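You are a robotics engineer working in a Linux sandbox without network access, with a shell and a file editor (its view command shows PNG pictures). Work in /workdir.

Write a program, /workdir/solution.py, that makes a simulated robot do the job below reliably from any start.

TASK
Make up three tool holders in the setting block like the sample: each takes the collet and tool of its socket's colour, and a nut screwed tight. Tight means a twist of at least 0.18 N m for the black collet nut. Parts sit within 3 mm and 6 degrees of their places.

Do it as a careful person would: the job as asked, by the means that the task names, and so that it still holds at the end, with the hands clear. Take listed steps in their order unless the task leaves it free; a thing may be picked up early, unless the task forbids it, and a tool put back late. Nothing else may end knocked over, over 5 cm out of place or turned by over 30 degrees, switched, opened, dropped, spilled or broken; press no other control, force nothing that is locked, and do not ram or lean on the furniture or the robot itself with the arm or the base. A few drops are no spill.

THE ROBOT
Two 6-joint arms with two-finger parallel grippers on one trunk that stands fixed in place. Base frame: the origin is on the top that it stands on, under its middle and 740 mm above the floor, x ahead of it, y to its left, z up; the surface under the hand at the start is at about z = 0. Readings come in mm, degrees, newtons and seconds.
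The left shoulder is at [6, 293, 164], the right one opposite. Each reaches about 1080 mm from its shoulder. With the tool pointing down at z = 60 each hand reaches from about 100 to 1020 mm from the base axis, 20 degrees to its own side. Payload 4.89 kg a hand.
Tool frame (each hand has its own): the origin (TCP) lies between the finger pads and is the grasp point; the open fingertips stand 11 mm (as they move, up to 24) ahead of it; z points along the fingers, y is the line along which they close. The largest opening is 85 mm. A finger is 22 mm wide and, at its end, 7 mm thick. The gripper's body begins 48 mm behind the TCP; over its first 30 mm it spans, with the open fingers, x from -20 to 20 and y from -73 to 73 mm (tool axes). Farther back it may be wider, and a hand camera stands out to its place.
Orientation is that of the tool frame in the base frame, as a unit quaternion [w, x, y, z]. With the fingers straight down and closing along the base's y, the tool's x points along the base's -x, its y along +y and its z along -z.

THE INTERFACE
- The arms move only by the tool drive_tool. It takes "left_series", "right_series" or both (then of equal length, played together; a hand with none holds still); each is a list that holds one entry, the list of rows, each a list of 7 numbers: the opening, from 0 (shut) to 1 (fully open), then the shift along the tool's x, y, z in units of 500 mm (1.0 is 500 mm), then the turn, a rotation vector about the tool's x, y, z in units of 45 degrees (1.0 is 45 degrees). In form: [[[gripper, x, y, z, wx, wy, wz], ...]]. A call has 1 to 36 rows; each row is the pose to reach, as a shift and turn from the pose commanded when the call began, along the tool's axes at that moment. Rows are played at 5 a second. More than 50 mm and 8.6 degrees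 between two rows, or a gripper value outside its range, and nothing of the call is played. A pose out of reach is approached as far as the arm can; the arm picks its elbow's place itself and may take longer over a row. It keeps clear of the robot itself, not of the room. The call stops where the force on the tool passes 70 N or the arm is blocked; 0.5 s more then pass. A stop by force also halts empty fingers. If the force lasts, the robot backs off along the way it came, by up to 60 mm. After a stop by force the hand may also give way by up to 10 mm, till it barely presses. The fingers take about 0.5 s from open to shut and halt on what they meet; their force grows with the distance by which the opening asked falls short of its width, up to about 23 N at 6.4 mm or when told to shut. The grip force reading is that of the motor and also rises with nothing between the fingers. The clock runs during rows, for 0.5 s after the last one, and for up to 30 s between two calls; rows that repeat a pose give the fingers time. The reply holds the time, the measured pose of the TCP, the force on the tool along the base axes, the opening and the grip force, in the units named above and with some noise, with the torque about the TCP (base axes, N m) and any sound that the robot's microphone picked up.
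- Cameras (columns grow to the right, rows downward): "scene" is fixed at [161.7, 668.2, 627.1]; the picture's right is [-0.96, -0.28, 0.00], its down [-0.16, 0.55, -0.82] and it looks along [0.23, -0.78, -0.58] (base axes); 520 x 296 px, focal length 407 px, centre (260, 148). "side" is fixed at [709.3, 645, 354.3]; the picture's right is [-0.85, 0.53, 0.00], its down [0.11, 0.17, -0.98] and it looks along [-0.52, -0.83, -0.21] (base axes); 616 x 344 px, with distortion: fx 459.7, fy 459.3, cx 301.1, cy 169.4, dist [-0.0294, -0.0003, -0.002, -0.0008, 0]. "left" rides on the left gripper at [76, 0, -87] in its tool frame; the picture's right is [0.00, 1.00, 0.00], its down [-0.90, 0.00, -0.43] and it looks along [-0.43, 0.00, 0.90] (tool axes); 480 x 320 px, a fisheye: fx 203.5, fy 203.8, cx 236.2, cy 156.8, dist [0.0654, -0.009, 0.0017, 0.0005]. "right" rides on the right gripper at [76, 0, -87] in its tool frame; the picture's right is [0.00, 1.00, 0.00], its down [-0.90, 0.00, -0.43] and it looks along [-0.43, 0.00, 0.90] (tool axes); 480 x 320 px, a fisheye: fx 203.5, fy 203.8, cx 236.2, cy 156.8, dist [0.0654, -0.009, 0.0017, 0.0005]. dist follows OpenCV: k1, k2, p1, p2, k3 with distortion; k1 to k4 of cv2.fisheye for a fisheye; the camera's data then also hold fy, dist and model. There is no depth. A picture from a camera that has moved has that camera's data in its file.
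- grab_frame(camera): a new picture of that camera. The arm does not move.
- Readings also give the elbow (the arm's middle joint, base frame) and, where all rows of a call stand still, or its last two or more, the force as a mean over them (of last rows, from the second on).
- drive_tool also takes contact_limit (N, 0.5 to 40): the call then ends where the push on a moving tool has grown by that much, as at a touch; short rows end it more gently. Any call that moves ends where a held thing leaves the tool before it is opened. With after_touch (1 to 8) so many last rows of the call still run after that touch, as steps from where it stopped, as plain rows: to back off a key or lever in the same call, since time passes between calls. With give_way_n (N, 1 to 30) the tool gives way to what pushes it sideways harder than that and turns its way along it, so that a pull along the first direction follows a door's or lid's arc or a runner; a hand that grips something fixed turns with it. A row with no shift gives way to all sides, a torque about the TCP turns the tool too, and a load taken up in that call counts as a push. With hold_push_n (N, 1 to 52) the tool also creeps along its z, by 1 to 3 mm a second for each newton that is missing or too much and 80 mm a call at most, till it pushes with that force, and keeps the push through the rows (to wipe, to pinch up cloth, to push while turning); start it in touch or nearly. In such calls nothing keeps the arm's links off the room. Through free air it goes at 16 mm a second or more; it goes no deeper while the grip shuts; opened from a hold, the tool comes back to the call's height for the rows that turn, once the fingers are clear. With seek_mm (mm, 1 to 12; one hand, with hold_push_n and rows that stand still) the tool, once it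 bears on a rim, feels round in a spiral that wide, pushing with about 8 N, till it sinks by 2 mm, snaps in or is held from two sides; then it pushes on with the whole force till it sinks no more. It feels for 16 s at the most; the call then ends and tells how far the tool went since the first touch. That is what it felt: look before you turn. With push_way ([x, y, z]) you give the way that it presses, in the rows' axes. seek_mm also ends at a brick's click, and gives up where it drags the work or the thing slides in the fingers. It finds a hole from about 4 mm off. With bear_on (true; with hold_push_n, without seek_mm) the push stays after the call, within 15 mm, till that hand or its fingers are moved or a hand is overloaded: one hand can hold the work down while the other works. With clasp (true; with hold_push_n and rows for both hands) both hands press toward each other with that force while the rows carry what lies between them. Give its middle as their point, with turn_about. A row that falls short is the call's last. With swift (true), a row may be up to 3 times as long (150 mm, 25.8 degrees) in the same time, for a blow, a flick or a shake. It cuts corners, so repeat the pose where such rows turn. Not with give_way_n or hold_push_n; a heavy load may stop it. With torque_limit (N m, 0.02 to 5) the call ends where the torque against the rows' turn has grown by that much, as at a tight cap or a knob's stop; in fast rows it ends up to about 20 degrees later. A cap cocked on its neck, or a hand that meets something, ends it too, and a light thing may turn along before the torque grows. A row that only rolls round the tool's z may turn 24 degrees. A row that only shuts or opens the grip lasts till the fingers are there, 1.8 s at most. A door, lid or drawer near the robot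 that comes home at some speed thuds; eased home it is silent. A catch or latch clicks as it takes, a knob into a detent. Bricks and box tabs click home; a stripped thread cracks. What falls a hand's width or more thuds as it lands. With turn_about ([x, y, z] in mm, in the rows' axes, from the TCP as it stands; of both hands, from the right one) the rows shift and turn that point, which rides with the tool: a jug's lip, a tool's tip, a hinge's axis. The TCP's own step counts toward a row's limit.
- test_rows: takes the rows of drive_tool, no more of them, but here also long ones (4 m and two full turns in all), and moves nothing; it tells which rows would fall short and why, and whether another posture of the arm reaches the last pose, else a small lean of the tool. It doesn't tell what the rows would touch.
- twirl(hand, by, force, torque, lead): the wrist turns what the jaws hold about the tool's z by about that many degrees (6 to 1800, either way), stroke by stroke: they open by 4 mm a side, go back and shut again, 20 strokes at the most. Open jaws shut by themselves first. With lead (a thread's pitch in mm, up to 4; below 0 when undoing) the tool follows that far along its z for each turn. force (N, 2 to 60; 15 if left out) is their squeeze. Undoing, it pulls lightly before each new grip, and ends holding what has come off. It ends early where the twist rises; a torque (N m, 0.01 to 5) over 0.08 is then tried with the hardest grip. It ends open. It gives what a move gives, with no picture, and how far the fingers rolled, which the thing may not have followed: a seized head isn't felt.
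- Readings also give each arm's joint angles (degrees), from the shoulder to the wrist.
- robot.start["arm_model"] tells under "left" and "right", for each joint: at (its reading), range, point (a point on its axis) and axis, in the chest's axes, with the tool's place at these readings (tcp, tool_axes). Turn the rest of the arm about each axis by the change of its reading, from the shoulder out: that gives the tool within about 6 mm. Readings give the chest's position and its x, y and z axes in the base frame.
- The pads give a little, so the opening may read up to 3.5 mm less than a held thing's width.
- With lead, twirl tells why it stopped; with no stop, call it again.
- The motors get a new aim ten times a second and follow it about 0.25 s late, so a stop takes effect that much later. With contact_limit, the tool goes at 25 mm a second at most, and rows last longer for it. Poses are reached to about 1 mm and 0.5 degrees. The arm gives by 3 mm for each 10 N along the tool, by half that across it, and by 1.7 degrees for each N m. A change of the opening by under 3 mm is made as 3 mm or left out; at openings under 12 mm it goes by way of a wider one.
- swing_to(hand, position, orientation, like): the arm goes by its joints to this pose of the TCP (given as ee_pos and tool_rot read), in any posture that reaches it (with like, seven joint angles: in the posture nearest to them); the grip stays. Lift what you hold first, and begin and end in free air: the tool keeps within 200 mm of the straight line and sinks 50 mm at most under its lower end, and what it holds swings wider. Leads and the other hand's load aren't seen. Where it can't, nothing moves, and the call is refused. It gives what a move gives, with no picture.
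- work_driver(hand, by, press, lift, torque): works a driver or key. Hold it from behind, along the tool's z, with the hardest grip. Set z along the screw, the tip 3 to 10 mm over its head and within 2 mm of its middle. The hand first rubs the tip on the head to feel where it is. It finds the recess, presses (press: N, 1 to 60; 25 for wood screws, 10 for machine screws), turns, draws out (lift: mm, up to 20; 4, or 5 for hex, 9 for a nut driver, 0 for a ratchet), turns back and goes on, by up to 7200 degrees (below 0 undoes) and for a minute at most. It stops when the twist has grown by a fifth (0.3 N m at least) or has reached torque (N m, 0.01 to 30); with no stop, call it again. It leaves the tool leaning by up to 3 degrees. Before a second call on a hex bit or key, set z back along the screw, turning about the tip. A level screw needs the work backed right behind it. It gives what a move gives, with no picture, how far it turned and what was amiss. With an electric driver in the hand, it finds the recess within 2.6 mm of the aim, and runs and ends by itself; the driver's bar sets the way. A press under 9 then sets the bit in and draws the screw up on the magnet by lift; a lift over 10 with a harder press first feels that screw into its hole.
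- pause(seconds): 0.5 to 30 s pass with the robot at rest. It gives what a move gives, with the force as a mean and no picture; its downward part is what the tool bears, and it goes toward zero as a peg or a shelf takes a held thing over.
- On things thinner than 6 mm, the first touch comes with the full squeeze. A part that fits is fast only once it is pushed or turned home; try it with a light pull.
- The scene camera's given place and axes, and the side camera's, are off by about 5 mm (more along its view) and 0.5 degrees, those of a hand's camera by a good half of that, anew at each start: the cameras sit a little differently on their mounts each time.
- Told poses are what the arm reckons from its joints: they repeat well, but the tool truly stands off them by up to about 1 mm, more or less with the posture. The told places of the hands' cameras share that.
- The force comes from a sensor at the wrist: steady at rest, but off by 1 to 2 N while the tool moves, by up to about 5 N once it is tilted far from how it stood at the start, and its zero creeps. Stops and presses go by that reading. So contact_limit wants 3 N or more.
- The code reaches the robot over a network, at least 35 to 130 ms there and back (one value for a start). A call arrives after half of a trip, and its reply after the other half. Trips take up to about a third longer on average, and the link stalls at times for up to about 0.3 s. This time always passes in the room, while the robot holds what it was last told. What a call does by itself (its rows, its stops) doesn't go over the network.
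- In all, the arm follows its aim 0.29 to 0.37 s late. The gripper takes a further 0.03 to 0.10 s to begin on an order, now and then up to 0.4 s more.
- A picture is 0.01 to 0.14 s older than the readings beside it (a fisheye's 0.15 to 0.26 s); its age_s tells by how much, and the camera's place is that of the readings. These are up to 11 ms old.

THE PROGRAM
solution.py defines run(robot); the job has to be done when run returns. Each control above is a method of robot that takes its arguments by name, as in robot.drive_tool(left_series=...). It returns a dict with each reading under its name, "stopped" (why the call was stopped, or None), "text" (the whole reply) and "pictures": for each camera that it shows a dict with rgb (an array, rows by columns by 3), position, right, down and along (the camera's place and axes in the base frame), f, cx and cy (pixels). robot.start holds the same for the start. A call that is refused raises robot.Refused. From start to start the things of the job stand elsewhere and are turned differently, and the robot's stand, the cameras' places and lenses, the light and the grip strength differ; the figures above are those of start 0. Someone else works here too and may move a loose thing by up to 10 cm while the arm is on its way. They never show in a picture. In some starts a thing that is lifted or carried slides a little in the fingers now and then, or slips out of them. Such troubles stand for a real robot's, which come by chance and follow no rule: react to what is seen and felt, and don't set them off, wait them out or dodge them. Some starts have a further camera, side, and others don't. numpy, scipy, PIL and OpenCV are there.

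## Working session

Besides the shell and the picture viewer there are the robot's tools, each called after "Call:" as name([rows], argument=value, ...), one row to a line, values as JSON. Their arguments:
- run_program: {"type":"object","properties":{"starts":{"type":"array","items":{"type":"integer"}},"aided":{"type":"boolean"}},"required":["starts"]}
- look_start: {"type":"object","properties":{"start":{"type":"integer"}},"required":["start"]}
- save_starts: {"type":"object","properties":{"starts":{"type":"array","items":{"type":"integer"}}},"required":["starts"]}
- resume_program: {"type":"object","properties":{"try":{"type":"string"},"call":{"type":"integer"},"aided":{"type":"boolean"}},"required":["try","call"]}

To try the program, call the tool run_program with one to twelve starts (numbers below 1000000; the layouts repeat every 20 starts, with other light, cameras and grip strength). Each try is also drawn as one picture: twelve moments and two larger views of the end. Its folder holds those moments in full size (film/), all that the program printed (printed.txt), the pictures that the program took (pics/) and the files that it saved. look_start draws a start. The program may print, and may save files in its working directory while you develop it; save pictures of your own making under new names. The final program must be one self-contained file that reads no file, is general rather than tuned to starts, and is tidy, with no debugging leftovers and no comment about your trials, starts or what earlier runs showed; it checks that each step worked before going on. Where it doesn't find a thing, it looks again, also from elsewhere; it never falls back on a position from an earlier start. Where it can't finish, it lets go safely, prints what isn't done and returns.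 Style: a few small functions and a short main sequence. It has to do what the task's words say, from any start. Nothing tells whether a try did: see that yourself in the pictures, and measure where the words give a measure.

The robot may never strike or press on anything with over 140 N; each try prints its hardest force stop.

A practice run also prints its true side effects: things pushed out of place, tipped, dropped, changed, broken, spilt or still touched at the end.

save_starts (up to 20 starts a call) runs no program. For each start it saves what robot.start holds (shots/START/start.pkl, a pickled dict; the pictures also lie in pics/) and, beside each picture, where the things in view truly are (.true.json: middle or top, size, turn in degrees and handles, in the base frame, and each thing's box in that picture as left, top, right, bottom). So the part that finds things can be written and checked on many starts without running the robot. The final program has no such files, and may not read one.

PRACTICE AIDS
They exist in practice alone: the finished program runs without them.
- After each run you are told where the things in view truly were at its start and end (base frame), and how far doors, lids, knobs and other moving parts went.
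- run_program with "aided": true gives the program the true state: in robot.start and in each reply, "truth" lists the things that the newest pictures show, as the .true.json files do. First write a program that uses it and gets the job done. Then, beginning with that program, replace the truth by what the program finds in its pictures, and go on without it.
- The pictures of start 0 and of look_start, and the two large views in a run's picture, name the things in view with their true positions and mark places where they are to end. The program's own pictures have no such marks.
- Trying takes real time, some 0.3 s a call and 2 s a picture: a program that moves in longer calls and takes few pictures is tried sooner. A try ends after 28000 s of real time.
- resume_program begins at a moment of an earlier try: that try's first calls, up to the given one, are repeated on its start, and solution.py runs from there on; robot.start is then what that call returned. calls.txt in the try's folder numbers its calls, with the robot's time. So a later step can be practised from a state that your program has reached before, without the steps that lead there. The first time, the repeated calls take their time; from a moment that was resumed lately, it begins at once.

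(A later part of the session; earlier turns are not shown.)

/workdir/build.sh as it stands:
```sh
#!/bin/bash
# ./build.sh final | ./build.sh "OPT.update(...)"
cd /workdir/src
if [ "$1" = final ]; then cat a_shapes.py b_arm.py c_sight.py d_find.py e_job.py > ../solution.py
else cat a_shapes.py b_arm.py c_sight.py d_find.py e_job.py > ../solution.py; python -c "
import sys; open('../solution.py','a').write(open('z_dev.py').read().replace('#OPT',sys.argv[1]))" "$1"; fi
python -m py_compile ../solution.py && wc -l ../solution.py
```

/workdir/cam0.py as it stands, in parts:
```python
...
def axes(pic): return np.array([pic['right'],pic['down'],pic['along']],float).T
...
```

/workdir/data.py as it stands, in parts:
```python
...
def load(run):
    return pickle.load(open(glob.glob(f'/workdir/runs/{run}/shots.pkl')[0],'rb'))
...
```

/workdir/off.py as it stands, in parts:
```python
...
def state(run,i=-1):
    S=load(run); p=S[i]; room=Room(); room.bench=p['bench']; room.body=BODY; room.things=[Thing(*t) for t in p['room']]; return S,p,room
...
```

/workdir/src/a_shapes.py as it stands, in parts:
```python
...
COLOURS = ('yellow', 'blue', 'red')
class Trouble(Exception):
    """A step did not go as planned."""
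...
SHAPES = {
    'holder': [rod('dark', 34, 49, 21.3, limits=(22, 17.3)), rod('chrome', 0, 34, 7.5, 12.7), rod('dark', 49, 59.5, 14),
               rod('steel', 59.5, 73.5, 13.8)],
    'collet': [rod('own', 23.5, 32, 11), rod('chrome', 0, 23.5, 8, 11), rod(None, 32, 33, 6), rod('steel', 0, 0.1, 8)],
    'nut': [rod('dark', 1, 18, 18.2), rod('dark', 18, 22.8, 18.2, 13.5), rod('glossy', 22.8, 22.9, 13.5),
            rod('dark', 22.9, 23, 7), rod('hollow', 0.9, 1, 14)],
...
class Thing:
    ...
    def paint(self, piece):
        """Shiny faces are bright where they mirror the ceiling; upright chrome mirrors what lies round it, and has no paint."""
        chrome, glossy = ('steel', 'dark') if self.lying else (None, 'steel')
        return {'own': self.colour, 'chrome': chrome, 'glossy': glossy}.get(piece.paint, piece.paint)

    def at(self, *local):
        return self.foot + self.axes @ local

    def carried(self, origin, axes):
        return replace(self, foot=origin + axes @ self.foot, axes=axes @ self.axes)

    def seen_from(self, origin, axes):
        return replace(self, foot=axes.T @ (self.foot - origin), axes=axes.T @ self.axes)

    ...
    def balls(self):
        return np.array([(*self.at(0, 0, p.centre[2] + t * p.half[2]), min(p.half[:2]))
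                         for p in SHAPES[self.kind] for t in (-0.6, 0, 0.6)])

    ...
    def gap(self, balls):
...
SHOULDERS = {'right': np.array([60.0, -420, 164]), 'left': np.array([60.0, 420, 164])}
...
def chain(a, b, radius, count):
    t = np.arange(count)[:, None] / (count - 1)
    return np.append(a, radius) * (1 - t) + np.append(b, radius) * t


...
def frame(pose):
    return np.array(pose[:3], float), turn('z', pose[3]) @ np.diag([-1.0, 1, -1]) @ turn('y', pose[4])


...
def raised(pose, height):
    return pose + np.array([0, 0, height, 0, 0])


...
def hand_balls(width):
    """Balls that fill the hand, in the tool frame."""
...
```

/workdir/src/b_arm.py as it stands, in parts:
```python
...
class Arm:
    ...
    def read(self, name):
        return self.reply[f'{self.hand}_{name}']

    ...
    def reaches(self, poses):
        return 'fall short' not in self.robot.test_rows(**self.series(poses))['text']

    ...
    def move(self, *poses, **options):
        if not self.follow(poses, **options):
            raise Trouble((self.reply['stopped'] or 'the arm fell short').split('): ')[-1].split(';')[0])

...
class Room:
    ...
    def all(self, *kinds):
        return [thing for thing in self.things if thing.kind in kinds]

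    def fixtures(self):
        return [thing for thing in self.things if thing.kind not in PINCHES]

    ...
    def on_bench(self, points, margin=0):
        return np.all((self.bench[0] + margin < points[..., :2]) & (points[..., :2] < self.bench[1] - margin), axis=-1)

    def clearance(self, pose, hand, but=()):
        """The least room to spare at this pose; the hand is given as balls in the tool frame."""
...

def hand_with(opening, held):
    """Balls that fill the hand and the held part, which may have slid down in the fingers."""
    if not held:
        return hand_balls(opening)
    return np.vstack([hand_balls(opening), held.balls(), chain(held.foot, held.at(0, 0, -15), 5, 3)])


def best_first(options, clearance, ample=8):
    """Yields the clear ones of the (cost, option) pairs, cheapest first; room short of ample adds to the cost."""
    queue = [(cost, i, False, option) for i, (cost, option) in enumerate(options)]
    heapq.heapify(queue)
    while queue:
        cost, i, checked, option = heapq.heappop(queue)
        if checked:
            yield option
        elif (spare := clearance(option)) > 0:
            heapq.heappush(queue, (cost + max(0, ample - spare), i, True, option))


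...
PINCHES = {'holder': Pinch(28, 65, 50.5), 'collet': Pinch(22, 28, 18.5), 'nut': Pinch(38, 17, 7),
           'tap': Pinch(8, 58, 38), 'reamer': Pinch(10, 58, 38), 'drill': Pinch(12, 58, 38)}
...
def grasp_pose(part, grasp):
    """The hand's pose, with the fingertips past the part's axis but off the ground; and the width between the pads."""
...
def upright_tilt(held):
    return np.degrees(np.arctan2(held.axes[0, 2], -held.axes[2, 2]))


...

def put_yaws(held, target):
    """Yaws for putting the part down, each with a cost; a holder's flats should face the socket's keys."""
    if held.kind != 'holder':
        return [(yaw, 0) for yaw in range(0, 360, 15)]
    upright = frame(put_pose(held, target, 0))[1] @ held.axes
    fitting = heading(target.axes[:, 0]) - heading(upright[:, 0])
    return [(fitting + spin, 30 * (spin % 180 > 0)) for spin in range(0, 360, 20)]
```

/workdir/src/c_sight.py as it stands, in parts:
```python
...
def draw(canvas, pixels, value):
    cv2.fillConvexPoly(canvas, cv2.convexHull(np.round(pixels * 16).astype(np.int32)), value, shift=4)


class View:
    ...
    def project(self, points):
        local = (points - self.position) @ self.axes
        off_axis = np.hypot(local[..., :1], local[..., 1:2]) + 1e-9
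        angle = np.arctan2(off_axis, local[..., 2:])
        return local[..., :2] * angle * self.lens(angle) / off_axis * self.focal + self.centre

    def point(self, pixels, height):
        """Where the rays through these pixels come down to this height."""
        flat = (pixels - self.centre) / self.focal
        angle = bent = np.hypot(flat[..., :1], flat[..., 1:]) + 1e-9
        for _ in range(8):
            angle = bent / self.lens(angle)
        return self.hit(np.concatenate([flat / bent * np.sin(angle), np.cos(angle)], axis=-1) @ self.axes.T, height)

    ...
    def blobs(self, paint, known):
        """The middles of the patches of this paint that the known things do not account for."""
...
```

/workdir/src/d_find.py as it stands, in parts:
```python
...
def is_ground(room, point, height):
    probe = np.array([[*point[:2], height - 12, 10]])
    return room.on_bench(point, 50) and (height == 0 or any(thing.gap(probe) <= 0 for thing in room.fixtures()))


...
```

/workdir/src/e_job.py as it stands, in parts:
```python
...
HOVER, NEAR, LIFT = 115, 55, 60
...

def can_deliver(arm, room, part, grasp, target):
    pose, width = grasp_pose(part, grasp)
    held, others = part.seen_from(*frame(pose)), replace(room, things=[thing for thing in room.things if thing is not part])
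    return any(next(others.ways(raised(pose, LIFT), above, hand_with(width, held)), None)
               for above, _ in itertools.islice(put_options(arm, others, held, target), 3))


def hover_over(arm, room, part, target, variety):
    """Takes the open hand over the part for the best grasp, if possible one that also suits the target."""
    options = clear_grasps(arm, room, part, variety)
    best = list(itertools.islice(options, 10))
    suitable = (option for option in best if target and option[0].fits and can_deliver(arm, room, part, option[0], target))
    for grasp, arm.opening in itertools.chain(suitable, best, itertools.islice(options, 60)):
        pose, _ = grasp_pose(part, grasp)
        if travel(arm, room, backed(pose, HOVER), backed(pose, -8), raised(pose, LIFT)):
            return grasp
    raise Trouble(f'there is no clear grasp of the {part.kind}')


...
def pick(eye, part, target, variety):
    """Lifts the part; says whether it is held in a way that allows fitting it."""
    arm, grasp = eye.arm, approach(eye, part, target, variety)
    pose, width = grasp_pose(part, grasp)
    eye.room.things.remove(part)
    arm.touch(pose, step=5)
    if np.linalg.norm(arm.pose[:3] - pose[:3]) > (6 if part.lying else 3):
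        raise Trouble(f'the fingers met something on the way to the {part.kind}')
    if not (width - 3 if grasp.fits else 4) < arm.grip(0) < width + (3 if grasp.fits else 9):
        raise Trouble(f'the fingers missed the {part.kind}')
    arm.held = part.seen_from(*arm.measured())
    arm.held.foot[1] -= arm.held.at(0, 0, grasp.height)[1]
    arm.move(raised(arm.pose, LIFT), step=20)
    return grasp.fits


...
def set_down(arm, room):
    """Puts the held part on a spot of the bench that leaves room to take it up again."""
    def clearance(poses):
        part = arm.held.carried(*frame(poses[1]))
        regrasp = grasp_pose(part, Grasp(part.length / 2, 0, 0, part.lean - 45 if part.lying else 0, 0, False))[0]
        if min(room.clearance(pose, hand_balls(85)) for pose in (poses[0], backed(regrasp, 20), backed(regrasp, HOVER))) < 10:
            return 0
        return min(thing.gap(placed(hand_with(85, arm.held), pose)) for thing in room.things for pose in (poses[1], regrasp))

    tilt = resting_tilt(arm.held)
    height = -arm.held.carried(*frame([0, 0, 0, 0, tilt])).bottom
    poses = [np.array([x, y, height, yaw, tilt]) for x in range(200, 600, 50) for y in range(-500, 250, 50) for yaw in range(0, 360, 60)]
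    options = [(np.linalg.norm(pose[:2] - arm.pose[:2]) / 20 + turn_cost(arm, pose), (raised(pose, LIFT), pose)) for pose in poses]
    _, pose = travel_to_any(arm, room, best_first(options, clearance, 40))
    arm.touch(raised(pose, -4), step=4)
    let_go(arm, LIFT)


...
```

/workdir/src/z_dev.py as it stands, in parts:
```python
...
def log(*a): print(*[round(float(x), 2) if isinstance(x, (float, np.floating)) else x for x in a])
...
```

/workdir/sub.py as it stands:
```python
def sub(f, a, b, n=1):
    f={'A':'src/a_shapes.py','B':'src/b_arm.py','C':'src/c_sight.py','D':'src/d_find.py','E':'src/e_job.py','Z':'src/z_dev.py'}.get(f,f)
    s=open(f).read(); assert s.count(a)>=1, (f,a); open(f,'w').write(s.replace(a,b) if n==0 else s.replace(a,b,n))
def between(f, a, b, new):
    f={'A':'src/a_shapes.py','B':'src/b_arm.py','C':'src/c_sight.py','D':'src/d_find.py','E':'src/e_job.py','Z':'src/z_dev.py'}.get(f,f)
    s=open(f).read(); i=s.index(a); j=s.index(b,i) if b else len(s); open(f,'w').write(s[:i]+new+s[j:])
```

```bash
cd /workdir; cat src/c_sight.py src/d_find.py
```

```text
# ---------------------------------------------------------------- pictures

# Brightness, red less green and blue less green, as logarithms relative to the bench: means, then spreads.
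PAINTS = {
    'bench': (-0.08, 0.00, 0.00, 0.30, 0.03, 0.03), 'dark': (-0.80, 0.17, 0.15, 0.40, 0.05, 0.05),
    'grey': (0.10, 0.19, 0.14, 0.30, 0.04, 0.04), 'white': (0.60, 0.25, 0.08, 0.25, 0.04, 0.04),
    'steel': (0.05, 0.20, 0.11, 0.50, 0.05, 0.05), 'red': (-0.15, 0.95, 0.03, 0.35, 0.25, 0.10),
    'blue': (-0.10, -0.18, 0.52, 0.35, 0.15, 0.12), 'yellow': (0.00, 0.37, -0.80, 0.40, 0.10, 0.25),
    'hollow': (-1.40, 0.20, 0.15, 0.40, 0.08, 0.08),
}
PALM_ROW, FAR = 272, 9999
PAINT_INDEX = {name: i for i, name in enumerate(PAINTS)}
MEANS, SPREADS = np.hsplit(np.array(list(PAINTS.values()), np.float32), 2)


def draw(canvas, pixels, value):
    cv2.fillConvexPoly(canvas, cv2.convexHull(np.round(pixels * 16).astype(np.int32)), value, shift=4)


class View:
    """A picture of the fisheye camera, with its colours taken relative to the bench's green."""

    def __init__(self, picture, robot_balls, mount):
        self.picture = picture
        self.focal, self.centre = np.array([picture['f'], picture['fy']]), np.array([picture['cx'], picture['cy']])
        self.remount(mount)
        logs = np.log(cv2.GaussianBlur(picture['rgb'], (0, 0), 0.6).astype(np.float32) + 10)
        rows, columns = np.indices(logs.shape[:2])
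        self.depth = np.full(logs.shape[:2], FAR, np.float32)
        for ball in sorted(robot_balls, key=lambda ball: -np.linalg.norm(ball[:3] - self.position)):
            distance = np.linalg.norm(ball[:3] - self.position)
            if ball[3] < 0.8 * distance and (ball[:3] - self.position) @ self.axes[:, 2] > 0:
                radius = round(1.08 * picture['f'] * np.arcsin((ball[3] + 1) / distance))
                cv2.circle(self.depth, tuple(self.project(ball[:3]).round().astype(int)), radius, distance, -1)
        self.depth[(rows > PALM_ROW) | (np.hypot(columns - picture['cx'], rows - picture['cy']) > 228)] = 0
        self.open = (self.depth == FAR).astype(np.uint8)
        green = (logs[..., 1] - logs[..., [0, 2]].mean(axis=2)) * self.open
        greenish = (green > 0.6 * np.percentile(green, 80)) & (logs[..., 1] > logs[..., [0, 2]].max(axis=2))
        logs -= np.median(logs[greenish], axis=0)
        self.colours = np.dstack([logs.mean(axis=2), logs[..., 0] - logs[..., 1], logs[..., 2] - logs[..., 1]])
        self.relief = -cv2.Laplacian(cv2.GaussianBlur(np.exp(self.colours[..., 0] / 2), (0, 0), 0.8), -1)
        self.paints = np.argmin([(((self.colours - m) / s) ** 2).sum(axis=2) for m, s in zip(MEANS[:-1], SPREADS)], axis=0)

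    def remount(self, mount):
        """Corrects the told place of the camera by a shift and a turn along its own axes."""
        told = np.array([self.picture[name] for name in ('right', 'down', 'along')], float).T
        self.position = self.picture['position'] + told @ mount[:3]
        self.axes = told @ Rotation.from_rotvec(mount[3:], degrees=True).as_matrix()

    def lens(self, angle):
        return 1 + np.polyval([*self.picture['dist'][::-1], 0], angle ** 2)

    def project(self, points):
        local = (points - self.position) @ self.axes
        off_axis = np.hypot(local[..., :1], local[..., 1:2]) + 1e-9
        angle = np.arctan2(off_axis, local[..., 2:])
        return local[..., :2] * angle * self.lens(angle) / off_axis * self.focal + self.centre

    def point(self, pixels, height):
        """Where the rays through these pixels come down to this height."""
        flat = (pixels - self.centre) / self.focal
        angle = bent = np.hypot(flat[..., :1], flat[..., 1:]) + 1e-9
        for _ in range(8):
            angle = bent / self.lens(angle)
        return self.hit(np.concatenate([flat / bent * np.sin(angle), np.cos(angle)], axis=-1) @ self.axes.T, height)

    def hit(self, rays, height):
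        return self.position + rays * (height - self.position[2]) / np.minimum(rays[..., 2:], -1e-3)

    def shows(self, point):
        column, row = self.project(point).round().astype(int)
        return 3 < row < self.open.shape[0] - 3 and 0 < column < self.open.shape[1] and self.depth[row, column] > np.linalg.norm(point - self.position) + 30

    def blobs(self, paint, known):
        """The middles of the patches of this paint that the known things do not account for."""
        covered = np.zeros_like(self.open)
        for thing in known:
            for piece in SHAPES[thing.kind]:
                if self.axes[:, 2] @ (thing.at(*piece.centre) - self.position) > 0 and (paint not in COLOURS or thing.paint(piece) == paint):
                    draw(covered, self.project(thing.foot + piece.corners @ thing.axes.T), 1)
        mask = (self.paints == PAINT_INDEX[paint]) & (self.open > cv2.dilate(covered, np.ones((3, 3))))
        _, _, stats, middles = cv2.connectedComponentsWithStats(cv2.medianBlur(mask.astype(np.uint8), 3 if paint in COLOURS else 5))
        return middles[1:][np.argsort(-stats[1:, cv2.CC_STAT_AREA])]


class Patch:
    """The part of a view round a thing, as a pinhole picture that scores any pose of that thing."""

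    def __init__(self, view, room, thing, reach):
        self.position = view.position
        distance = np.linalg.norm(thing.middle - view.position)
        along = (thing.middle - view.position) / distance
        right = np.cross(view.axes[:, 1], along)
        right /= np.linalg.norm(right)
        self.axes = np.c_[right, np.cross(along, right), along]
        half = (thing.radius + reach) / distance
        self.focal = min(3 * view.focal[0], 100 / half)
        self.centre = int(half * self.focal)
        grid = (np.indices((2 * self.centre + 1,) * 2)[::-1].transpose(1, 2, 0) - self.centre) / self.focal
        rays = along + grid @ self.axes[:, :2].T
        pixels = view.project(view.position + rays).astype(np.float32)
        self.colours, self.relief = (cv2.remap(image, pixels, None, cv2.INTER_CUBIC) for image in (view.colours, view.relief))
        depth = cv2.remap(view.depth, pixels, None, cv2.INTER_NEAREST)
        self.weight = (depth >= (distance + 30 if thing.colour else FAR)) * np.float32(view.focal[0] / self.focal) ** 2
        self.behind = np.where(room.on_bench(view.hit(rays, 0)), PAINT_INDEX['bench'], PAINT_INDEX['grey']).astype(np.uint8)
        self.behind[depth < FAR] = PAINT_INDEX['dark']
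        for other in sorted((other for other in room.things if other is not thing), key=lambda other: other.foot[2]):
            for piece, outline in self.outlines(other, SHAPES[other.kind]):
                if other.paint(piece):
                    draw(self.behind, outline, PAINT_INDEX[other.paint(piece)])
                if other.hides(piece, thing.mark, view.position):
                    draw(self.weight, outline, 0)
        self.gains = {}

    def outlines(self, thing, pieces):
        """Yields the pieces from back to front, each with its corners in the picture."""
        height = (self.position - thing.foot) @ thing.axes[:, 2]
        turned, shifted = thing.axes.T @ self.axes, (thing.foot - self.position) @ self.axes
        for piece in sorted(pieces, key=lambda piece: -abs(piece.centre[2] - height)):
            local = piece.corners @ turned + shifted
            if local[:, 2].min() > 5:
                yield piece, local[:, :2] / local[:, 2:] * self.focal + self.centre

    def gain(self, paint):
        """For each pixel, how much more it looks like this paint than like what is known to be behind."""
        if paint not in self.gains:
            mean, behind = MEANS[PAINT_INDEX[paint]], MEANS[self.behind]
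            spread = SPREADS[PAINT_INDEX[paint]] ** 2 + SPREADS[self.behind] ** 2
            front, back = (np.sqrt(((self.colours - m) ** 2 / spread).sum(axis=2) + 0.1) for m in (mean, behind))
            brighter = np.clip((mean[0] - behind[..., 0]) / 0.7, -1, 1)
            self.gains[paint] = self.weight * ((back - front) / (back + front) + 20 * brighter * self.relief)
        return self.gains[paint]

    def score(self, thing, pieces):
        """The gain of painting the thing into the picture, and the area over which it would be seen."""
        labels = np.zeros_like(self.behind)
        for piece, outline in self.outlines(thing, pieces):
            draw(labels, outline, PAINT_INDEX.get(thing.paint(piece), 0))
        gain = sum(self.gain(paint)[labels == PAINT_INDEX[paint]].sum() for paint in set(map(thing.paint, pieces)) if paint)
        return np.array([gain, self.weight[labels > 0].sum()])


# ---------------------------------------------------------------- fitting shapes to pictures

Fit = namedtuple('Fit', 'thing gain area match')


def freedoms(thing, across, height, lean=0):
    """Rows of (shift, turn) by which a thing at rest may differ from a guess."""
    rows = [[across, 0, 0, 0, 0, 0], [0, across, 0, 0, 0, 0], [0, 0, height, 0, 0, 0]]
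    if thing.lying:
        rows += [[0, 0, 0, 0, 0, 25], [0, 0, 0, *np.cross(UP, thing.axes[:, 2]) * lean]]
    else:
        rows += [[0, 0, 0, lean, 0, 0], [0, 0, 0, 0, lean, 0]]
    if thing.kind not in ROUND:
        rows.append([0, 0, 0, *40 * thing.axes[:, 2]])
    return np.array([row for row in rows if np.any(row)])


class Scorer:
    """Rates poses of a thing, near the one given, by how well they explain the views."""

    def __init__(self, views, room, thing, reach=20):
        self.patches = [Patch(view, room, thing, reach) for view in views]
        self.pieces = [piece for piece in SHAPES[thing.kind] if thing.kind not in TOOLS.values()
                       or all(other.gap(np.array([[*thing.at(*piece.centre), 0]])) > 0 for other in room.things if other is not thing)]

    def rate(self, thing):
        gain, area = sum((patch.score(thing, self.pieces) for patch in self.patches), np.zeros(2))
        faint = thing.kind == 'reamer' and not thing.lying
        return Fit(thing, gain, area, gain / (area + 10) + 0.12 * (faint and gain > 0))

    def fit(self, thing, rows, rounds=2):
        def loss(amounts):
            return doubt * amounts @ amounts - self.rate(thing.shifted(amounts @ rows)).gain

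        amounts, doubt = np.zeros(len(rows)), 1 + 0.005 * self.rate(thing).area
        for size in (0.5, 0.12)[:rounds]:
            simplex = amounts + np.vstack([np.zeros(len(rows)), size * np.eye(len(rows))])
            amounts = minimize(loss, amounts, method='Nelder-Mead', options=dict(initial_simplex=simplex, xatol=size / 12, fatol=np.inf)).x
        return self.rate(thing.shifted(amounts @ rows))


# ---------------------------------------------------------------- finding things

FIXTURES = [('socket', colour) for colour in COLOURS] + [(kind, None) for kind in ('stand', 'rack', 'sample', 'can')]
PARTS = [name for colour in COLOURS for name in (('holder', None), ('collet', colour), (TOOLS[colour], colour), ('nut', None))]
STAND_HOLES = [(x, y, 4) for x in (-50, 0, 50) for y in (-25, 25)]
LEAST_MATCH, FAIR_MATCH = 0.16, 0.23


def rests(kind, colour):
    """The ways in which a thing can rest on level ground: for each lean, a list of it in all its turns."""
    leans = (0, *LYING.get(kind, ()), *[180] * (kind in ('holder', 'collet', 'nut')))
    return [[Thing(kind, np.zeros(3), turn('z', yaw) @ turn('y', lean), colour).resting_at(0)
             for yaw in range(0, 360 if lean % 180 or kind not in ROUND else 1, 15)] for lean in leans]


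def merit(fit):
    """The gain, less a share for a thing that would have had to fall over."""
    return fit.gain * (0.8 if fit.thing.lean > 45 else 1)


def nearest_views(views, point, count=4):
    return sorted((view for view in views if view.shows(point)), key=lambda view: np.linalg.norm(view.position - point))[:count]


def is_ground(room, point, height):
    probe = np.array([[*point[:2], height - 12, 10]])
    return room.on_bench(point, 50) and (height == 0 or any(thing.gap(probe) <= 0 for thing in room.fixtures()))


def guesses(views, room, kind, colour, ground):
    """Yields the thing in its likeliest turn at each unexplained patch of its paint, and a tool in each hole of the stand."""
    for group in rests(kind, colour):
        points = [view.point(pixel, ground + group[0].mark[2]) for view in views
                  for pixel in view.blobs(group[0].paint(SHAPES[kind][0]), room.things)[:10]]
        if group[0].lean > 135:
            points = [np.mean([other for other in points if np.linalg.norm(other - point) < 20], axis=0) for point in points]
        if kind in TOOLS.values() and not group[0].lying:
            points = [stand.at(*hole) + group[0].mark for stand in room.all('stand') for hole in STAND_HOLES] + points
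        tried = []
        for point in points:
            if is_ground(room, point, ground) and all(np.linalg.norm(point - p) > 4 for p in tried) and len(near := nearest_views(views, point)) > 1:
                tried.append(point)
                things = [replace(rest, foot=rest.foot + point - rest.mark) for rest in group]
                yield max(map(Scorer(near, room, things[0], 30).rate, things), key=lambda fit: fit.gain)


def sightings(views, room, kind, colour, ground):
    """The most promising guesses, each fitted to the views."""
    fits = []
    for guess in sorted(guesses(views, room, kind, colour, ground), key=lambda fit: -fit.gain)[:25]:
        thing = guess.thing
        if guess.match > -0.1 and not any(abs(fit.thing.lean - thing.lean) < 45 and fit.match > FAIR_MATCH and np.linalg.norm(fit.thing.mark - thing.mark) < 15 for fit in fits):
            fits.append(Scorer(nearest_views(views, thing.mark), room, thing).fit(thing, freedoms(thing, 8, 3), rounds=1))
    return [fit for fit in fits if fit.match > FAIR_MATCH]


def discover(views, room, names, ground=0):
    """Adds to the room those of the named things that it lacks and the views show, best seen first."""
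    fits = [fit for name in dict.fromkeys(room.missing(names)) for fit in sightings(views, room, *name, ground)]
    for thing, gain, *_ in sorted(fits, key=merit, reverse=True):
        if thing.name in room.missing(names) and Scorer(nearest_views(views, thing.mark), room, thing).rate(thing).gain > 0.5 * gain:
            room.things.append(thing)


def take_stock(views, room):
    """Forgets the loose parts that the views do not bear out, and finds the missing ones, also on top of things."""
    for part in room.loose():
        if Scorer(nearest_views(views, part.mark), room, part).rate(part).match < -0.2:
            room.things.remove(part)
    for ground in (0, 20, 41):
        discover(views, room, PARTS, ground)


def best_spin(scorer, thing):
    spins = [0] if thing.kind in ROUND else range(-80, 91, 10)
    return max((scorer.rate(thing.shifted(np.r_[0, 0, 0, spin * thing.axes[:, 2]])) for spin in spins), key=lambda fit: fit.gain).thing


def ground_under(room, part):
    """The height of the bench or of the floor of the stand's holes, if the part rests there; else None."""
    probe = np.array([[*part.middle[:2], 4, 0]])
    under = [thing.kind for thing in room.fixtures() if thing.gap(probe) <= 0]
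    if part.bottom < 8 and under in ([], ['stand']):
        return 4 * len(under)
    return None


def fit_at_rest(scorer, room, guess):
    ground = ground_under(room, guess)
    guess = best_spin(scorer, guess if ground is None else guess.resting_at(ground))
    rocks = guess.lying and guess.kind not in ROUND
    return scorer.fit(guess, freedoms(guess, 6, 3 * (ground is None or rocks), 3 * rocks))


def postures(scorer, part):
    """Yields the part as it is thought to lie, and in each way in which it could rest in that place."""
    yield part
    for group in rests(part.kind, part.colour):
        things = [replace(rest, foot=rest.foot + [*(part.mark - rest.mark)[:2], part.bottom]) for rest in group]
        best = max(map(scorer.rate, things), key=lambda fit: fit.gain).thing
        yield from [best] + [best.shifted(np.array([0.0, 0, 0, 0, 0, 180]))] * bool(best.lying)


def fit_fallen(scorer, room, part):
    """Tries each way in which the part can rest on level ground, then lets it lean on something."""
    level = max((fit_at_rest(scorer, room, guess) for guess in postures(scorer, part)), key=lambda fit: fit.gain * abs(fit.match))
    leaning = scorer.fit(level.thing, freedoms(level.thing, 6, 8, 20))
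    return leaning if leaning.match > level.match + 0.1 and leaning.thing.bottom > -3 else level


def refit(views, room, part, fit=fit_at_rest):
    """Corrects the part's pose from close views."""
    found = fit(Scorer(views, room, part, 25), room, part)
    if found.match < LEAST_MATCH or Scorer(views[-1:], room, part).rate(found.thing).match < 0:
        room.things.remove(part)
        raise Trouble(f'the {part.kind} is not where it was')
    part.foot, part.axes = found.thing.foot, found.thing.axes


def bench_bounds(views):
    """The least and greatest x and y of the green top."""
    points = []
    for view in views:
        green = cv2.erode((view.paints == PAINT_INDEX['bench']) * view.open, np.ones((3, 3)))
        _, labels, stats, _ = cv2.connectedComponentsWithStats(green)
        rows, columns = np.nonzero(labels == 1 + np.argmax(stats[1:, cv2.CC_STAT_AREA]))
        points.append(view.point(np.c_[columns, rows], 0)[:, :2])
    return np.percentile(np.vstack(points), [0.02, 99.98], axis=0)


def calibrate(views, sockets):
    """Gives how the camera sits on the hand, and the block as a list of things, from its keys in all views."""
    ends = max(itertools.combinations(sockets, 2), key=lambda pair: np.linalg.norm(pair[0].foot - pair[1].foot))
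    along, middle = ends[1].foot - ends[0].foot, (ends[0].foot + ends[1].foot) / 2
    sockets = sorted(sockets, key=lambda socket: socket.foot @ along)

    def apply(x):
        for view in views:
            view.remount(x[:6])
        for i, socket in enumerate(sockets):
            socket.axes = turn('z', heading(along) + x[8])
            socket.foot = np.r_[middle[:2] + x[6:8], 0] + (i - 1) * SOCKET_PITCH * socket.axes[:, 0]

    def misses(x):
        apply(x)
        return np.r_[np.ravel([view.project(socket.at(*key)) - pixel for view, socket, key, pixel in keys]) / 0.2, x[:3] / 3, x[3:6] / 0.3]

    x, keys = np.zeros(9), []
    apply(x)
    for view, socket in itertools.product(views, sockets):
        blobs = view.blobs(socket.colour, [])[:10]
        for key in (piece.centre for piece in SHAPES['socket'][:2]):
            if all(view.shows(socket.at(*key + [side, 0, 0])) for side in (-16, 0, 16)):
                keys += [(view, socket, key, pixel) for pixel in blobs if np.linalg.norm(pixel - view.project(socket.at(*key))) < 7]
    for loss in ('soft_l1', 'cauchy'):
        x = least_squares(misses, x, loss=loss).x
    apply(x)
    return x[:6], sockets + [Thing('tab', sockets[1].at(side, 0, 0), sockets[1].axes) for side in (-117, 117)]
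```

```bash
cd /workdir; cat src/z_dev.py; cat sub.py; cat off.py; cat res.py; cat q32.py
```

```text
# ================================================================ development only
import pickle, sys, time, traceback
np.set_printoptions(suppress=True, linewidth=200, formatter={'float_kind': lambda x: '%.1f' % x})
SHOTS, OPT = [], dict(twirl=True, kinds=None, drop=0, drop_kinds=None, tilt=(0, 40))
#OPT
def log(*a): print(*[round(float(x), 2) if isinstance(x, (float, np.floating)) else x for x in a])
def truth_of(t):
    key = {'holder': 'tool holder', 'collet': '%s collet' % t.colour, 'nut': 'nut'}.get(t.kind, t.kind)
    c = [x for x in LAST.get('truth') or [] if key in x['name']]
    if not c: return ''
    x = min(c, key=lambda x: np.linalg.norm(x['centre'] - t.middle))
    return ' [err %s true tilt %s yaw %s]' % (t.middle - x['centre'], x['tilt'], x['yaw'])
def desc(t): return '%s%s %s lean %.0f hd %.0f' % (t.kind, '/' + t.colour if t.colour else '', t.foot, t.lean, heading(t.axes[:, 2 if t.lying else 0]))
def hook(owner, name):
    def deco(f):
        old = getattr(owner, name) if owner else globals()[name]
        new = lambda *a, **k: f(old, *a, **k)
        setattr(owner, name, new) if owner else globals().__setitem__(name, new)
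    return deco
@hook(Eye, 'look')
def _(old, self):
    aim = self.arm.aim[0]; v = old(self); LAST['drift'] = max(LAST.get('drift', 0), np.linalg.norm(aim - self.arm.aim[0])); fr = sys._getframe(2)
    SHOTS.append(dict(v.picture, tag=fr.f_code.co_name, truth=LAST.get('truth'), pose=self.arm.measured(), width=self.arm.read('grip_width'), clock=self.arm.reply['clock'], mount=self.mount,
                      room=[(t.kind, t.foot.copy(), t.axes.copy(), t.colour) for t in self.room.things], bench=self.room.bench, fitted=len(self.room.fitted), call=LAST['calls'],
                      held=self.arm.held and (self.arm.held.kind, self.arm.held.foot.copy(), self.arm.held.axes.copy(), self.arm.held.colour)))
    return v
@hook(None, 'refit')
def _(old, views, room, part, *a):
    t = time.time(); r = old(views, room, part, *a)
    log('   refit #%d' % (len(SHOTS) - 1), desc(part), 'm', Scorer(views[-1:], room, part).rate(part).match, truth_of(part), 'real %.0f' % (time.time() - t)); return r
@hook(None, 'hover_over')
def _(old, arm, room, part, *a):
    t = time.time(); g = old(arm, room, part, *a); log('PICK', desc(part), grasp_pose(part, g)[0], 'fits' if g.fits else 'MOVING %s' % np.array(g[:5], float), 'open', arm.opening, 't', arm.reply['clock'], 'real %.0f' % (time.time() - t)); return g
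@hook(None, 'take_stock')
def _(old, views, room):
    before = list(room.things); t = time.time(); old(views, room)
    log('STOCK #%d' % (len(SHOTS) - 1), len(views), 'views, real %.0f' % (time.time() - t), 'gone', [desc(t) for t in before if t not in room.things], 'missing', room.missing(PARTS))
    for t in room.things:
        if t not in before: log('     new', desc(t), Scorer(nearest_views(views, t.mark), room, t).rate(t).match)
@hook(None, 'find_fixtures')
def _(old, eye, room):
    v = old(eye, room); log('FIX', len(v), eye.mount, room.bench.ravel(), [desc(t) for t in room.things]); return v
@hook(None, 'insert')
def _(old, arm, pose):
    if abs(pose[4]) > 35 and OPT.get('held'): arm.robot.grab_frame(camera='right'); log('   held', truth_of(arm.held.carried(*arm.measured())), 'way', frame(arm.pose)[1][:, 2] * 10)
    log('   insert', arm.held.kind, pose, 'call', LAST['calls']); r = old(arm, pose); log('      in', r, arm.pose - pose); return r
@hook(None, 'set_down')
def _(old, arm, room):
    old(arm, room); log('   SET DOWN at', arm.pose)
@hook(None, 'inspect')
def _(old, views, room, target):
    sc = Scorer([view for view in views if view.shows(target.mark)], room, target); f = sc.fit(best_spin(sc, target), freedoms(target, 0, 6)); old(views, room, target)
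    log('   inspect #%d' % (len(SHOTS) - 1), target in room.fitted, desc(f.thing), 'm', f.match, truth_of(f.thing))
@hook(Arm, 'drive')
def _(old, self, poses, **k):
    ok = old(self, poses, **k)
    if not ok: log('   STOP', (self.reply['stopped'] or 'short').split('): ')[-1][:40], 'at', self.pose, 'aim', poses[-1], 'F', np.array(self.read('wrist_force')), 'w', self.read('grip_width'), 't', self.reply['clock'], 'call', LAST['calls'])
    return ok
@hook(None, 'tighten')
def _(old, *a):
    if OPT['twirl']: old(*a)
@hook(None, 'plan')
def _(old, sockets):
    return [t for t in old(sockets) if not OPT['kinds'] or t.kind in OPT['kinds']]
DROPPED = []
@hook(None, 'put')
def _(old, eye, target):
    arm, rng = eye.arm, LAST['rng']
    if target not in DROPPED and (not OPT['drop_kinds'] or target.kind in OPT['drop_kinds']):
        DROPPED.append(target)
        if rng.random() < OPT['drop']:
            if rng.random() < 0.4:
                above, _ = next(put_options(arm, eye.room, arm.held, target)); legs = next(eye.room.ways(arm.pose, above, hand_with(0, arm.held)), [])
                way = spaced([arm.pose, *itertools.chain(*legs)], 20); arm.move(*way[:rng.integers(1, len(way) + 1)])
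            p = arm.pose + [0, 0, 0, 0, rng.uniform(*OPT['tilt']) * rng.choice([-1, 1])]
            if eye.room.clearance(p, hand_with(0, arm.held)) > 3 and arm.reaches([p]): arm.move(p)
            arm.grip(arm.read('grip_width') + 8); arm.held = None; log('DROP', target.kind, arm.pose); arm.follow([raised(arm.pose, 30)]); arm.opening = 0
            raise Trouble('dropped on purpose')
    return old(eye, target)
LAST = {'calls': 0}
class Spy:
    def __init__(self, robot): self.robot = robot
    def __getattr__(self, name):
        if name in ('drive_tool', 'pause', 'test_rows'): LAST['calls'] += 1
        return getattr(self.robot, name)
    def grab_frame(self, **k):
        LAST['calls'] += 1; r = self.robot.grab_frame(**k); LAST['truth'] = r.get('truth'); return r
    def twirl(self, **k):
        LAST['calls'] += 1; r = self.robot.twirl(**k); log('   TWIRL', r['stopped'], r['fingers rolled'], r['strokes'], r['right_ee_pos']); return r
@hook(None, 'run')
def _(old, robot):
    t = time.time(); LAST['rng'] = np.random.default_rng(int(robot.start['pictures']['scene']['rgb'].sum()))
    out, sys.stdout = sys.stdout, open('log.txt', 'w', buffering=1)
    try: old(Spy(robot))
    except Exception: print('CRASH', traceback.format_exc())
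    finally:
        pickle.dump(SHOTS, open('shots.pkl', 'wb'))
        sys.stdout = out
        L = list(open('log.txt'))
        print(sum(l.startswith('Trying') for l in L), 'retries', ''.join(l[:110].rstrip() + ' ' for l in L if l.startswith(('Not', 'All', 'CRASH'))), 'drift %.1f' % LAST.get('drift', 0), 'real %.0f' % (time.time() - t))
def sub(f, a, b, n=1):
    f={'A':'src/a_shapes.py','B':'src/b_arm.py','C':'src/c_sight.py','D':'src/d_find.py','E':'src/e_job.py','Z':'src/z_dev.py'}.get(f,f)
    s=open(f).read(); assert s.count(a)>=1, (f,a); open(f,'w').write(s.replace(a,b) if n==0 else s.replace(a,b,n))
def between(f, a, b, new):
    f={'A':'src/a_shapes.py','B':'src/b_arm.py','C':'src/c_sight.py','D':'src/d_find.py','E':'src/e_job.py','Z':'src/z_dev.py'}.get(f,f)
    s=open(f).read(); i=s.index(a); j=s.index(b,i) if b else len(s); open(f,'w').write(s[:i]+new+s[j:])
exec(open('dev.py').read()); exec(open('src/e_job.py').read())
np.set_printoptions(suppress=True,precision=1,linewidth=200)
def state(run,i=-1):
    S=load(run); p=S[i]; room=Room(); room.bench=p['bench']; room.body=BODY; room.things=[Thing(*t) for t in p['room']]; return S,p,room
class FakeArm:
    def __init__(s,pose): s.pose=pose; s.opening=85; s.held=None
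def fake(pose):
    arm=FakeArm(np.array(pose,float)); arm.reaches=lambda poses:True
    def move(*a,**k): arm.pose=a[-1]
    arm.move=arm.touch=move; arm.grip=lambda *a:0; arm.read=lambda n:10
    return arm
def parts_of(pose,hand,room,but=()):
    inner,outer,j=arm_balls('right',pose); h=placed(hand,pose); whole=np.vstack([h,inner[7:],outer])
    near=np.vstack([h,outer+[0,0,0,15]])
    return np.array([j,ball_gap(h,inner)-30,ball_gap(outer[9:],inner[:15])-35,ball_gap(whole,room.body)-15,(h[:,2]-h[:,3]).min()+1.5]).round(),sorted((round(t.gap(near)),t.kind) for t in room.things if t not in but)[:2]
import sys,glob,re
for d in sorted(glob.glob('runs/%s_*'%sys.argv[1])):
    try: L=open(d+'/log.txt').read().split('\n')
    except Exception: print(d,'no log'); continue
    print('==',d[5:],sum('TWIRL' in l and 'torque' in l for l in L),'tight',sum('STOP it sank' in l for l in L),'seeks')
    for l in L:
        if l.startswith(('Trying','Not','CRASH','The hand','DROP')) or 'Error' in l or (l.startswith('STOCK') and 'missing []' not in l): print('   ',l[:150])
import glob,re,sys
kind=sys.argv[1]
for f in sorted(glob.glob('runs/0[12]*/log.txt')):
    L=open(f).read().split('\n')
    for i,l in enumerate(L):
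        m=re.match(r'PICK (%s\S*) \[.*?\] lean (\d+) hd \S+ \[(.*?)\] fits'%kind,l)
        if m and int(m[2])>20:
            out=[]
            for k in L[i+1:i+14]:
                if k.startswith(('PICK','STOCK')): break
                if 'insert' in k: out.append('ins z%.0f t%.0f'%tuple(float(x) for x in re.search(r'\[(.*?)\]',k)[1].split()[2::2]))
                elif 'STOP' in k: out.append(('sank ' if 'sank' in k else 'LEFT' if 'left the' in k else 'touch ')+re.search(r'at \[(.*?)\]',k)[1].split()[2])
                elif k.startswith(('Trying','DROP','      in','   SET')): out.append(k.strip()[:34])
            if out and not any('DROP' in o for o in out): print(f[5:-8],m[1],m[2],'tilt',m[3].split()[-1],out)
```

```bash
cd /workdir; mkdir -p old/c7; cp src/*.py old/c7/; cat > /tmp/p1.py <<'EOF'
exec(open('sub.py').read())
# A: a part held askew may swing round
between('B','def hand_with','def best_first','''def hand_with(opening, held):
    """Balls that fill the hand and the held part, which may have slid down in the fingers, or swung round if held askew."""
    if not held:
        return hand_balls(opening)
    swing = (0, 0, 0, held.lying * (np.linalg.norm(held.middle) + held.length / 2))
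    return np.vstack([hand_balls(opening), held.balls(), chain(held.foot, held.at(0, 0, -15), 5, 3), swing])


''')
# S: stand a lying holder up on its foot
sub('B','def put_yaws','''def standing_up(part, pose):
    """The hand's poses, from this grasp on, that stand a lying part up on its foot."""
    held, poses = part.seen_from(*frame(pose)), []
    for tilt in np.linspace(pose[4], upright_tilt(held), 9)[1:]:
        tilted = held.carried(*frame([0, 0, 0, pose[3], tilt]))
        poses.append(np.r_[(part.foot - tilted.foot)[:2], part.bottom + 1 - tilted.bottom, pose[3], tilt])
    return poses


def put_yaws''')
sub('E','def can_deliver','''def lifting(arm, room, part, grasp):
    """The poses that lift the part. A lying holder would swing in the fingers, so it is stood up first if there is room."""
    pose, width = grasp_pose(part, grasp)
    poses = standing_up(part, pose) if part.kind == 'holder' and part.lying and grasp.fits else []
    if poses and all(room.clearance(step, hand_balls(width), [part]) > 0 for step in poses) and arm.reaches([pose, *poses]):
        return [*poses, raised(poses[-1], LIFT)]
    return [raised(pose, LIFT)]


def can_deliver''')
sub('E','arm.move(raised(arm.pose, LIFT), step=20)','arm.move(*lifting(arm, eye.room, part, grasp), step=20)')
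# D
sub('E','(np.linalg.norm(pose[:2] - arm.pose[:2]) / 20 + turn_cost','(abs(np.linalg.norm(pose[:2] - arm.pose[:2]) - 100) / 20 + turn_cost')
# E
between('C','    def blobs','        mask =','''    def blobs(self, paint, known, ground=0):
        """The middles of the patches of this paint that the known things do not account for."""
        covered = np.zeros_like(self.open)
        for thing, piece in ((thing, piece) for thing in known for piece in SHAPES[thing.kind]):
            corners = thing.foot + piece.corners @ thing.axes.T
            alike = thing.paint(piece) == paint or (paint not in COLOURS and corners[:, 2].max() > ground + 3)
            if alike and self.axes[:, 2] @ (corners.mean(axis=0) - self.position) > 0:
                draw(covered, self.project(corners), 1)
''')
sub('D','room.things)[:10]]','room.things, ground)[:10]]')
sub('D','    return room.on_bench(point, 50) and (height','''    near = room.on_bench(point, 50) and np.linalg.norm(point - SHOULDERS['right']) < 950
    return near and (height''')
sub('E',"    raise Trouble(f'there is no clear grasp of","    room.things.remove(part)\n    raise Trouble(f'there is no clear grasp of")
EOF
python /tmp/p1.py; ./build.sh final; python - <<'EOF'
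import glob,json,numpy as np
mx=[]
for f in glob.glob('/workdir/shots/*/pics/*scene*.true.json')[:40]:
    T=json.load(open(f)); T=T if isinstance(T,list) else T.get('things',T)
    for t in T:
        c=t.get('centre') or t.get('middle')
        if c: mx.append((round(np.linalg.norm(np.array(c)-[60,-420,164])),t['name']))
print(sorted(set(mx))[-8:])
EOF
grep -h "PICK holder.*lean [6-9][0-9]" runs/019*/log.txt runs/01[0-8]*/log.txt | cut -c1-140 | head; ls runs | tail -30 | tr '\n' ' '
```

```text
1266 ../solution.py
[(992, 'lid'), (995, 'penetrating oil can'), (1032, 'lid'), (1036, 'penetrating oil can'), (1073, 'lid'), (1077, 'penetrating oil can'), (1109, 'lid'), (1112, 'penetrating oil can')]
PICK holder [341.7 -264.4 5.9] lean 68 hd 4 [407.5 -259.4 43.2 4.3 23.2] open 46 t 191.8 real 4
PICK holder [394.   45.2   6.5] lean 67 hd -25 [449.   19.4  46.6 -25.1  22.4] open 46 t 159.1 real 4
PICK holder [ 397.4 -211.6    7.7] lean 68 hd 88 [ 399.6 -143.1   42.5   88.2   38. ] open 46 t 384.1 real 4
PICK holder [ 391.3 -215.9   10.1] lean 70 hd 75 [ 409.  -148.7   42.9   75.3   39.8] open 46 t 386.8 real 1
PICK holder [ 375.3 -200.9    5.8] lean 67 hd 79 [ 388.6 -134.1   41.5   78.8   37.3] open 46 t 422.4 real 5
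PICK holder [ 423.6 -152.5    5.3] lean 68 hd 88 [426.4 -85.1  41.2  87.6  30.4] open 46 t 467.1 real 5
PICK holder [ 420.2 -153.1    5.9] lean 68 hd 81 [430.1 -86.8  42.6  81.5  29.7] open 46 t 469.6 real 1
020_start255 020_start256 020_start258 020_start259 021_start256 022_start262 022_start267 022_start271 022_start274 022_start278 023_start280 023_start282 023_start286 023_start287 023_start289 023_start291 023_start292 023_start293 023_start295 023_start296 023_start298 023_start299 024_start300 024_start301 024_start303 024_start304 024_start305 024_start308 024_start310 024_start314 
```

```bash
cd /workdir; cat > /tmp/p2.py <<'EOF'
exec(open('sub.py').read())
between('D','def is_ground','def guesses','''def can_stand(room, kind, point, ground):
    """Whether there is ground of this height under the point, for a part also within the arm's reach."""
    probe = np.array([[*point[:2], ground - 12, 10]])
    near = kind not in PINCHES or np.linalg.norm(point - SHOULDERS['right']) < 950
    return near and room.on_bench(point, 50) and (ground == 0 or any(thing.gap(probe) <= 0 for thing in room.fixtures()))


''')
sub('D','if is_ground(room, point, ground) and','if can_stand(room, kind, point, ground) and')
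EOF
python /tmp/p2.py; ./build.sh final; python - <<'EOF'
import glob,json,numpy as np
mx=[]
for f in glob.glob('/workdir/shots/*/pics/*.true.json'):
    T=json.load(open(f)); T=T if isinstance(T,list) else T.get('things',T)
    for t in T:
        c=t.get('centre') or t.get('middle')
        if c and any(k in t['name'] for k in ('holder','collet','nut','tap','drill','reamer')): mx.append((round(np.linalg.norm(np.array(c)-[60,-420,164])),t['name']))
print(sorted(set(mx))[-8:])
EOF
cat dev.py | head -40; grep -l "PICK holder.*lean [6-9][0-9]" runs/*/log.txt | tr '\n' ' '
```

```text
1267 ../solution.py
[(746, 'tool holder'), (764, 'tool holder'), (767, 'black collet nut'), (781, 'black collet nut'), (792, 'holder rack'), (844, 'tool holder'), (852, 'black collet nut'), (859, 'tool holder')]
import sys,pickle,time,glob
exec(''.join(open(f'/workdir/src/{n}.py').read() for n in ('a_shapes','b_arm','c_sight')))
import os
if os.path.exists('/workdir/src/d_find.py'): exec(open('/workdir/src/d_find.py').read())
from data import load,RUNS
from sheet import sheet
exec('KIND='+open('/workdir/t_plan.py').read().split('KIND=')[1].split('def layout')[0])
PARK=np.array([-105.0, 870, 350, 110, 0]); BODY=np.vstack([MAST,*arm_balls('left',PARK)[:2]])
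def pose5(pic):
    o,A=pic['pose']; return np.r_[o,heading(A[:,1])-90,np.degrees(np.arctan2(A[2,0],-A[2,2]))]
def view(pic,mount=np.zeros(6)):
    p=pose5(pic)
    h=placed(hand_balls(pic['width']),p); h[h[:,3]>10,3]+=5
    return View(pic,np.vstack([h,np.vstack([*arm_balls('right',p)[:2],BODY])+[0,0,0,12]]),mount)
def true_things(pics):
    out=[]
    for pic in pics:
        for t in filter(None,map(from_truth,pic['truth'])):
            if not any(o.kind==t.kind and o.colour==t.colour and np.linalg.norm(o.middle-t.middle)<10 for o in out): out.append(t)
    return out
def true_block(S):
    s=[t for t in true_things(S[:9]) if t.kind=='sample'][0].foot-[270,0,0]
    return [Thing('socket',s+[0,72*(i-1),0],turn('z',90),c) for i,c in enumerate(COLOURS)]+[Thing('tab',s+[0,117*i,0],turn('z',90)) for i in(-1,1)]
def overlay(v,things,scale=3,crop=None,mask=False,half=45):
    im=v.picture['rgb'][...,::-1].copy()
    if mask: im[v.open==0]=im[v.open==0]//2+np.uint8([60,0,60])
    im=cv2.resize(im,None,fx=scale,fy=scale,interpolation=cv2.INTER_CUBIC)
    for t in things:
        for p in SHAPES[t.kind]:
            P=t.foot+p.corners@t.axes.T
            if ((P-v.position)@v.axes[:,2]).min()>0: cv2.polylines(im,[cv2.convexHull((((v.project(P)+.5)*scale-.5)*16).astype(np.int32))],True,(255,0,255),1,cv2.LINE_AA,4)
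    if crop is not None:
        c=((v.project(crop)+.5)*scale).astype(int); h=int(half*scale); c=np.clip(c,0,np.array(im.shape[1::-1])); im=np.pad(im,((h,h),(h,h),(0,0)))[c[1]:c[1]+2*h,c[0]:c[0]+2*h]
    return im
def surveyed(ri):
    mount,th,bench=pickle.load(open(f'/tmp/sv{ri}.pkl','rb')); room=Room(); room.bench=bench; room.things=[Thing(*t) for t in th]
    return mount,room
def gainpic(p,thing,paint,size=200):
    g=p.gain(paint)/max(p.weight.max(),1e-6)
    im=np.dstack([np.clip(-g,0,1),np.zeros_like(g),np.clip(g,0,1)])*255+np.clip(1-abs(g),0,1)[...,None]*[0,60,0]
runs/016_start200/log.txt runs/016_start203/log.txt runs/019_start228/log.txt runs/020_start242/log.txt runs/020_start246/log.txt runs/020_start247/log.txt runs/020_start251/log.txt runs/020_start252/log.txt runs/020_start256/log.txt runs/020_start258/log.txt runs/020_start259/log.txt runs/023_start280/log.txt runs/023_start286/log.txt runs/023_start287/log.txt runs/023_start289/log.txt runs/023_start291/log.txt runs/023_start292/log.txt runs/023_start293/log.txt runs/023_start296/log.txt runs/023_start298/log.txt runs/023_start299/log.txt runs/024_start300/log.txt runs/024_start301/log.txt runs/024_start303/log.txt runs/024_start304/log.txt runs/024_start305/log.txt runs/024_start308/log.txt runs/024_start310/log.txt runs/024_start314/log.txt 
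```

```bash
cd /workdir; sed -i "s/SHOULDERS\['right'\]) < 950/SHOULDERS['right']) < 1000/" src/d_find.py; cat > q38.py <<'EOF'
exec(open('off.py').read())
import re
for f in sorted(glob.glob('runs/0[12]*/log.txt')):
    run=f[5:-8]; L=open(f).read().split('\n'); S=None
    for i,l in enumerate(L):
        m=re.match(r'PICK holder \[(.*?)\] lean (\d+) hd \S+ \[(.*?)\] fits',l)
        if m and int(m[2])>30:
            k=re.search(r'refit #(\d+)',L[i+1])
            if not k: continue
            try: S,p,room=state(run,int(k[1]))
            except Exception as e: continue
            foot=np.array(m[1].split(),float); pose=np.array(m[3].split(),float)
            c=[t for t in room.things if t.kind=='holder' and np.linalg.norm(t.foot-foot)<1]
            if not c: continue
            part=c[0]
            ps=standing_up(part,pose)
            print(run,foot,m[2],pose,'->',ps[-1],'clear',round(min(room.clearance(s,hand_balls(28),[part]) for s in ps)))
EOF
python q38.py 2>&1 | awk '!s[$1]++' | head -40
```

```text
023_start280 [186.8  16.7  18.8] 92 [220.3 -49.5  27.4 -63.1  40.1] -> [181.6  26.7  70.6 -63.1 -52. ] clear 11
023_start287 [209.3  34.9   5.4] 70 [173.9  91.9  40.7 301.8 -24.9] -> [214.6  26.3  73.6 301.8  45. ] clear 26
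023_start289 [482.  156.7   6.9] 73 [ 445.5   98.4   38.6 -122.1   27.9] -> [ 487.4  165.2   75.8 -122.1  -45. ] clear -33
023_start291 [164.4  -0.1   6.8] 67 [229.9  -1.2  44.9  -1.   22.5] -> [154.3   0.1  76.   -1.  -45. ] clear -72
023_start292 [ 499.2 -165.     7. ] 68 [ 435.4 -170.9   45.3    5.3  -15.7] -> [ 510.3 -163.9   74.8    5.3   52. ] clear -19
023_start293 [ 492.9 -248.8    5.7] 67 [ 457.7 -194.2   44.7  302.8  -21.7] -> [ 498.4 -257.3   75.   302.8   45. ] clear 30
023_start296 [413.6 174.7   7.3] 68 [380.2 232.9  44.  299.8 -29.8] -> [417.8 167.2  77.4 299.8  38. ] clear 30
023_start298 [ 230.2 -292.6   17.4] 89 [ 272.6 -354.3   29.   -55.4   43.8] -> [ 224.4 -284.4   72.9  -55.4  -45. ] clear -22
023_start299 [ 476.4 -431.3   17.8] 91 [ 540.7 -395.    28.4  209.4  -38.5] -> [ 466.5 -436.8   71.8  209.4   52. ] clear -34
024_start300 [189.1 -19.2  18.5] 90 [223.9  47.4  28.2  62.4  45.3] -> [184.4 -28.2  73.5  62.4 -45. ] clear -37
024_start303 [372.6   8.2   6.8] 68 [392.6  75.6  42.5 253.4 -22.8] -> [370.6   2.   79.5 253.4  45. ] clear 3
024_start304 [410.7 -28.5   6.8] 69 [ 377.6  -85.9   43.4 -120.    23.7] -> [ 415.8  -19.8   75.5 -120.   -45. ] clear 0
024_start305 [   5.9 -196.3   20.9] 90 [  80.3 -186.6   31.2    7.4   44.8] -> [  -4.1 -197.6   75.9    7.4  -45. ] clear -6
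024_start308 [ 341.  -262.8    5.7] 67 [ 406.1 -257.8   44.     4.4   22.2] -> [ 330.9 -263.6   74.9    4.4  -45. ] clear -127
024_start310 [525.8 178.9  22. ] 91 [549.6 108.9  32.1 -71.3  38.9] -> [522.3 189.6  74.8 -71.3 -52. ] clear -10
024_start314 [310.7 138.2  22. ] 90 [384.5 124.6  32.2 -10.4  44.9] -> [300.8 140.   76.9 -10.4 -45. ] clear 13
```

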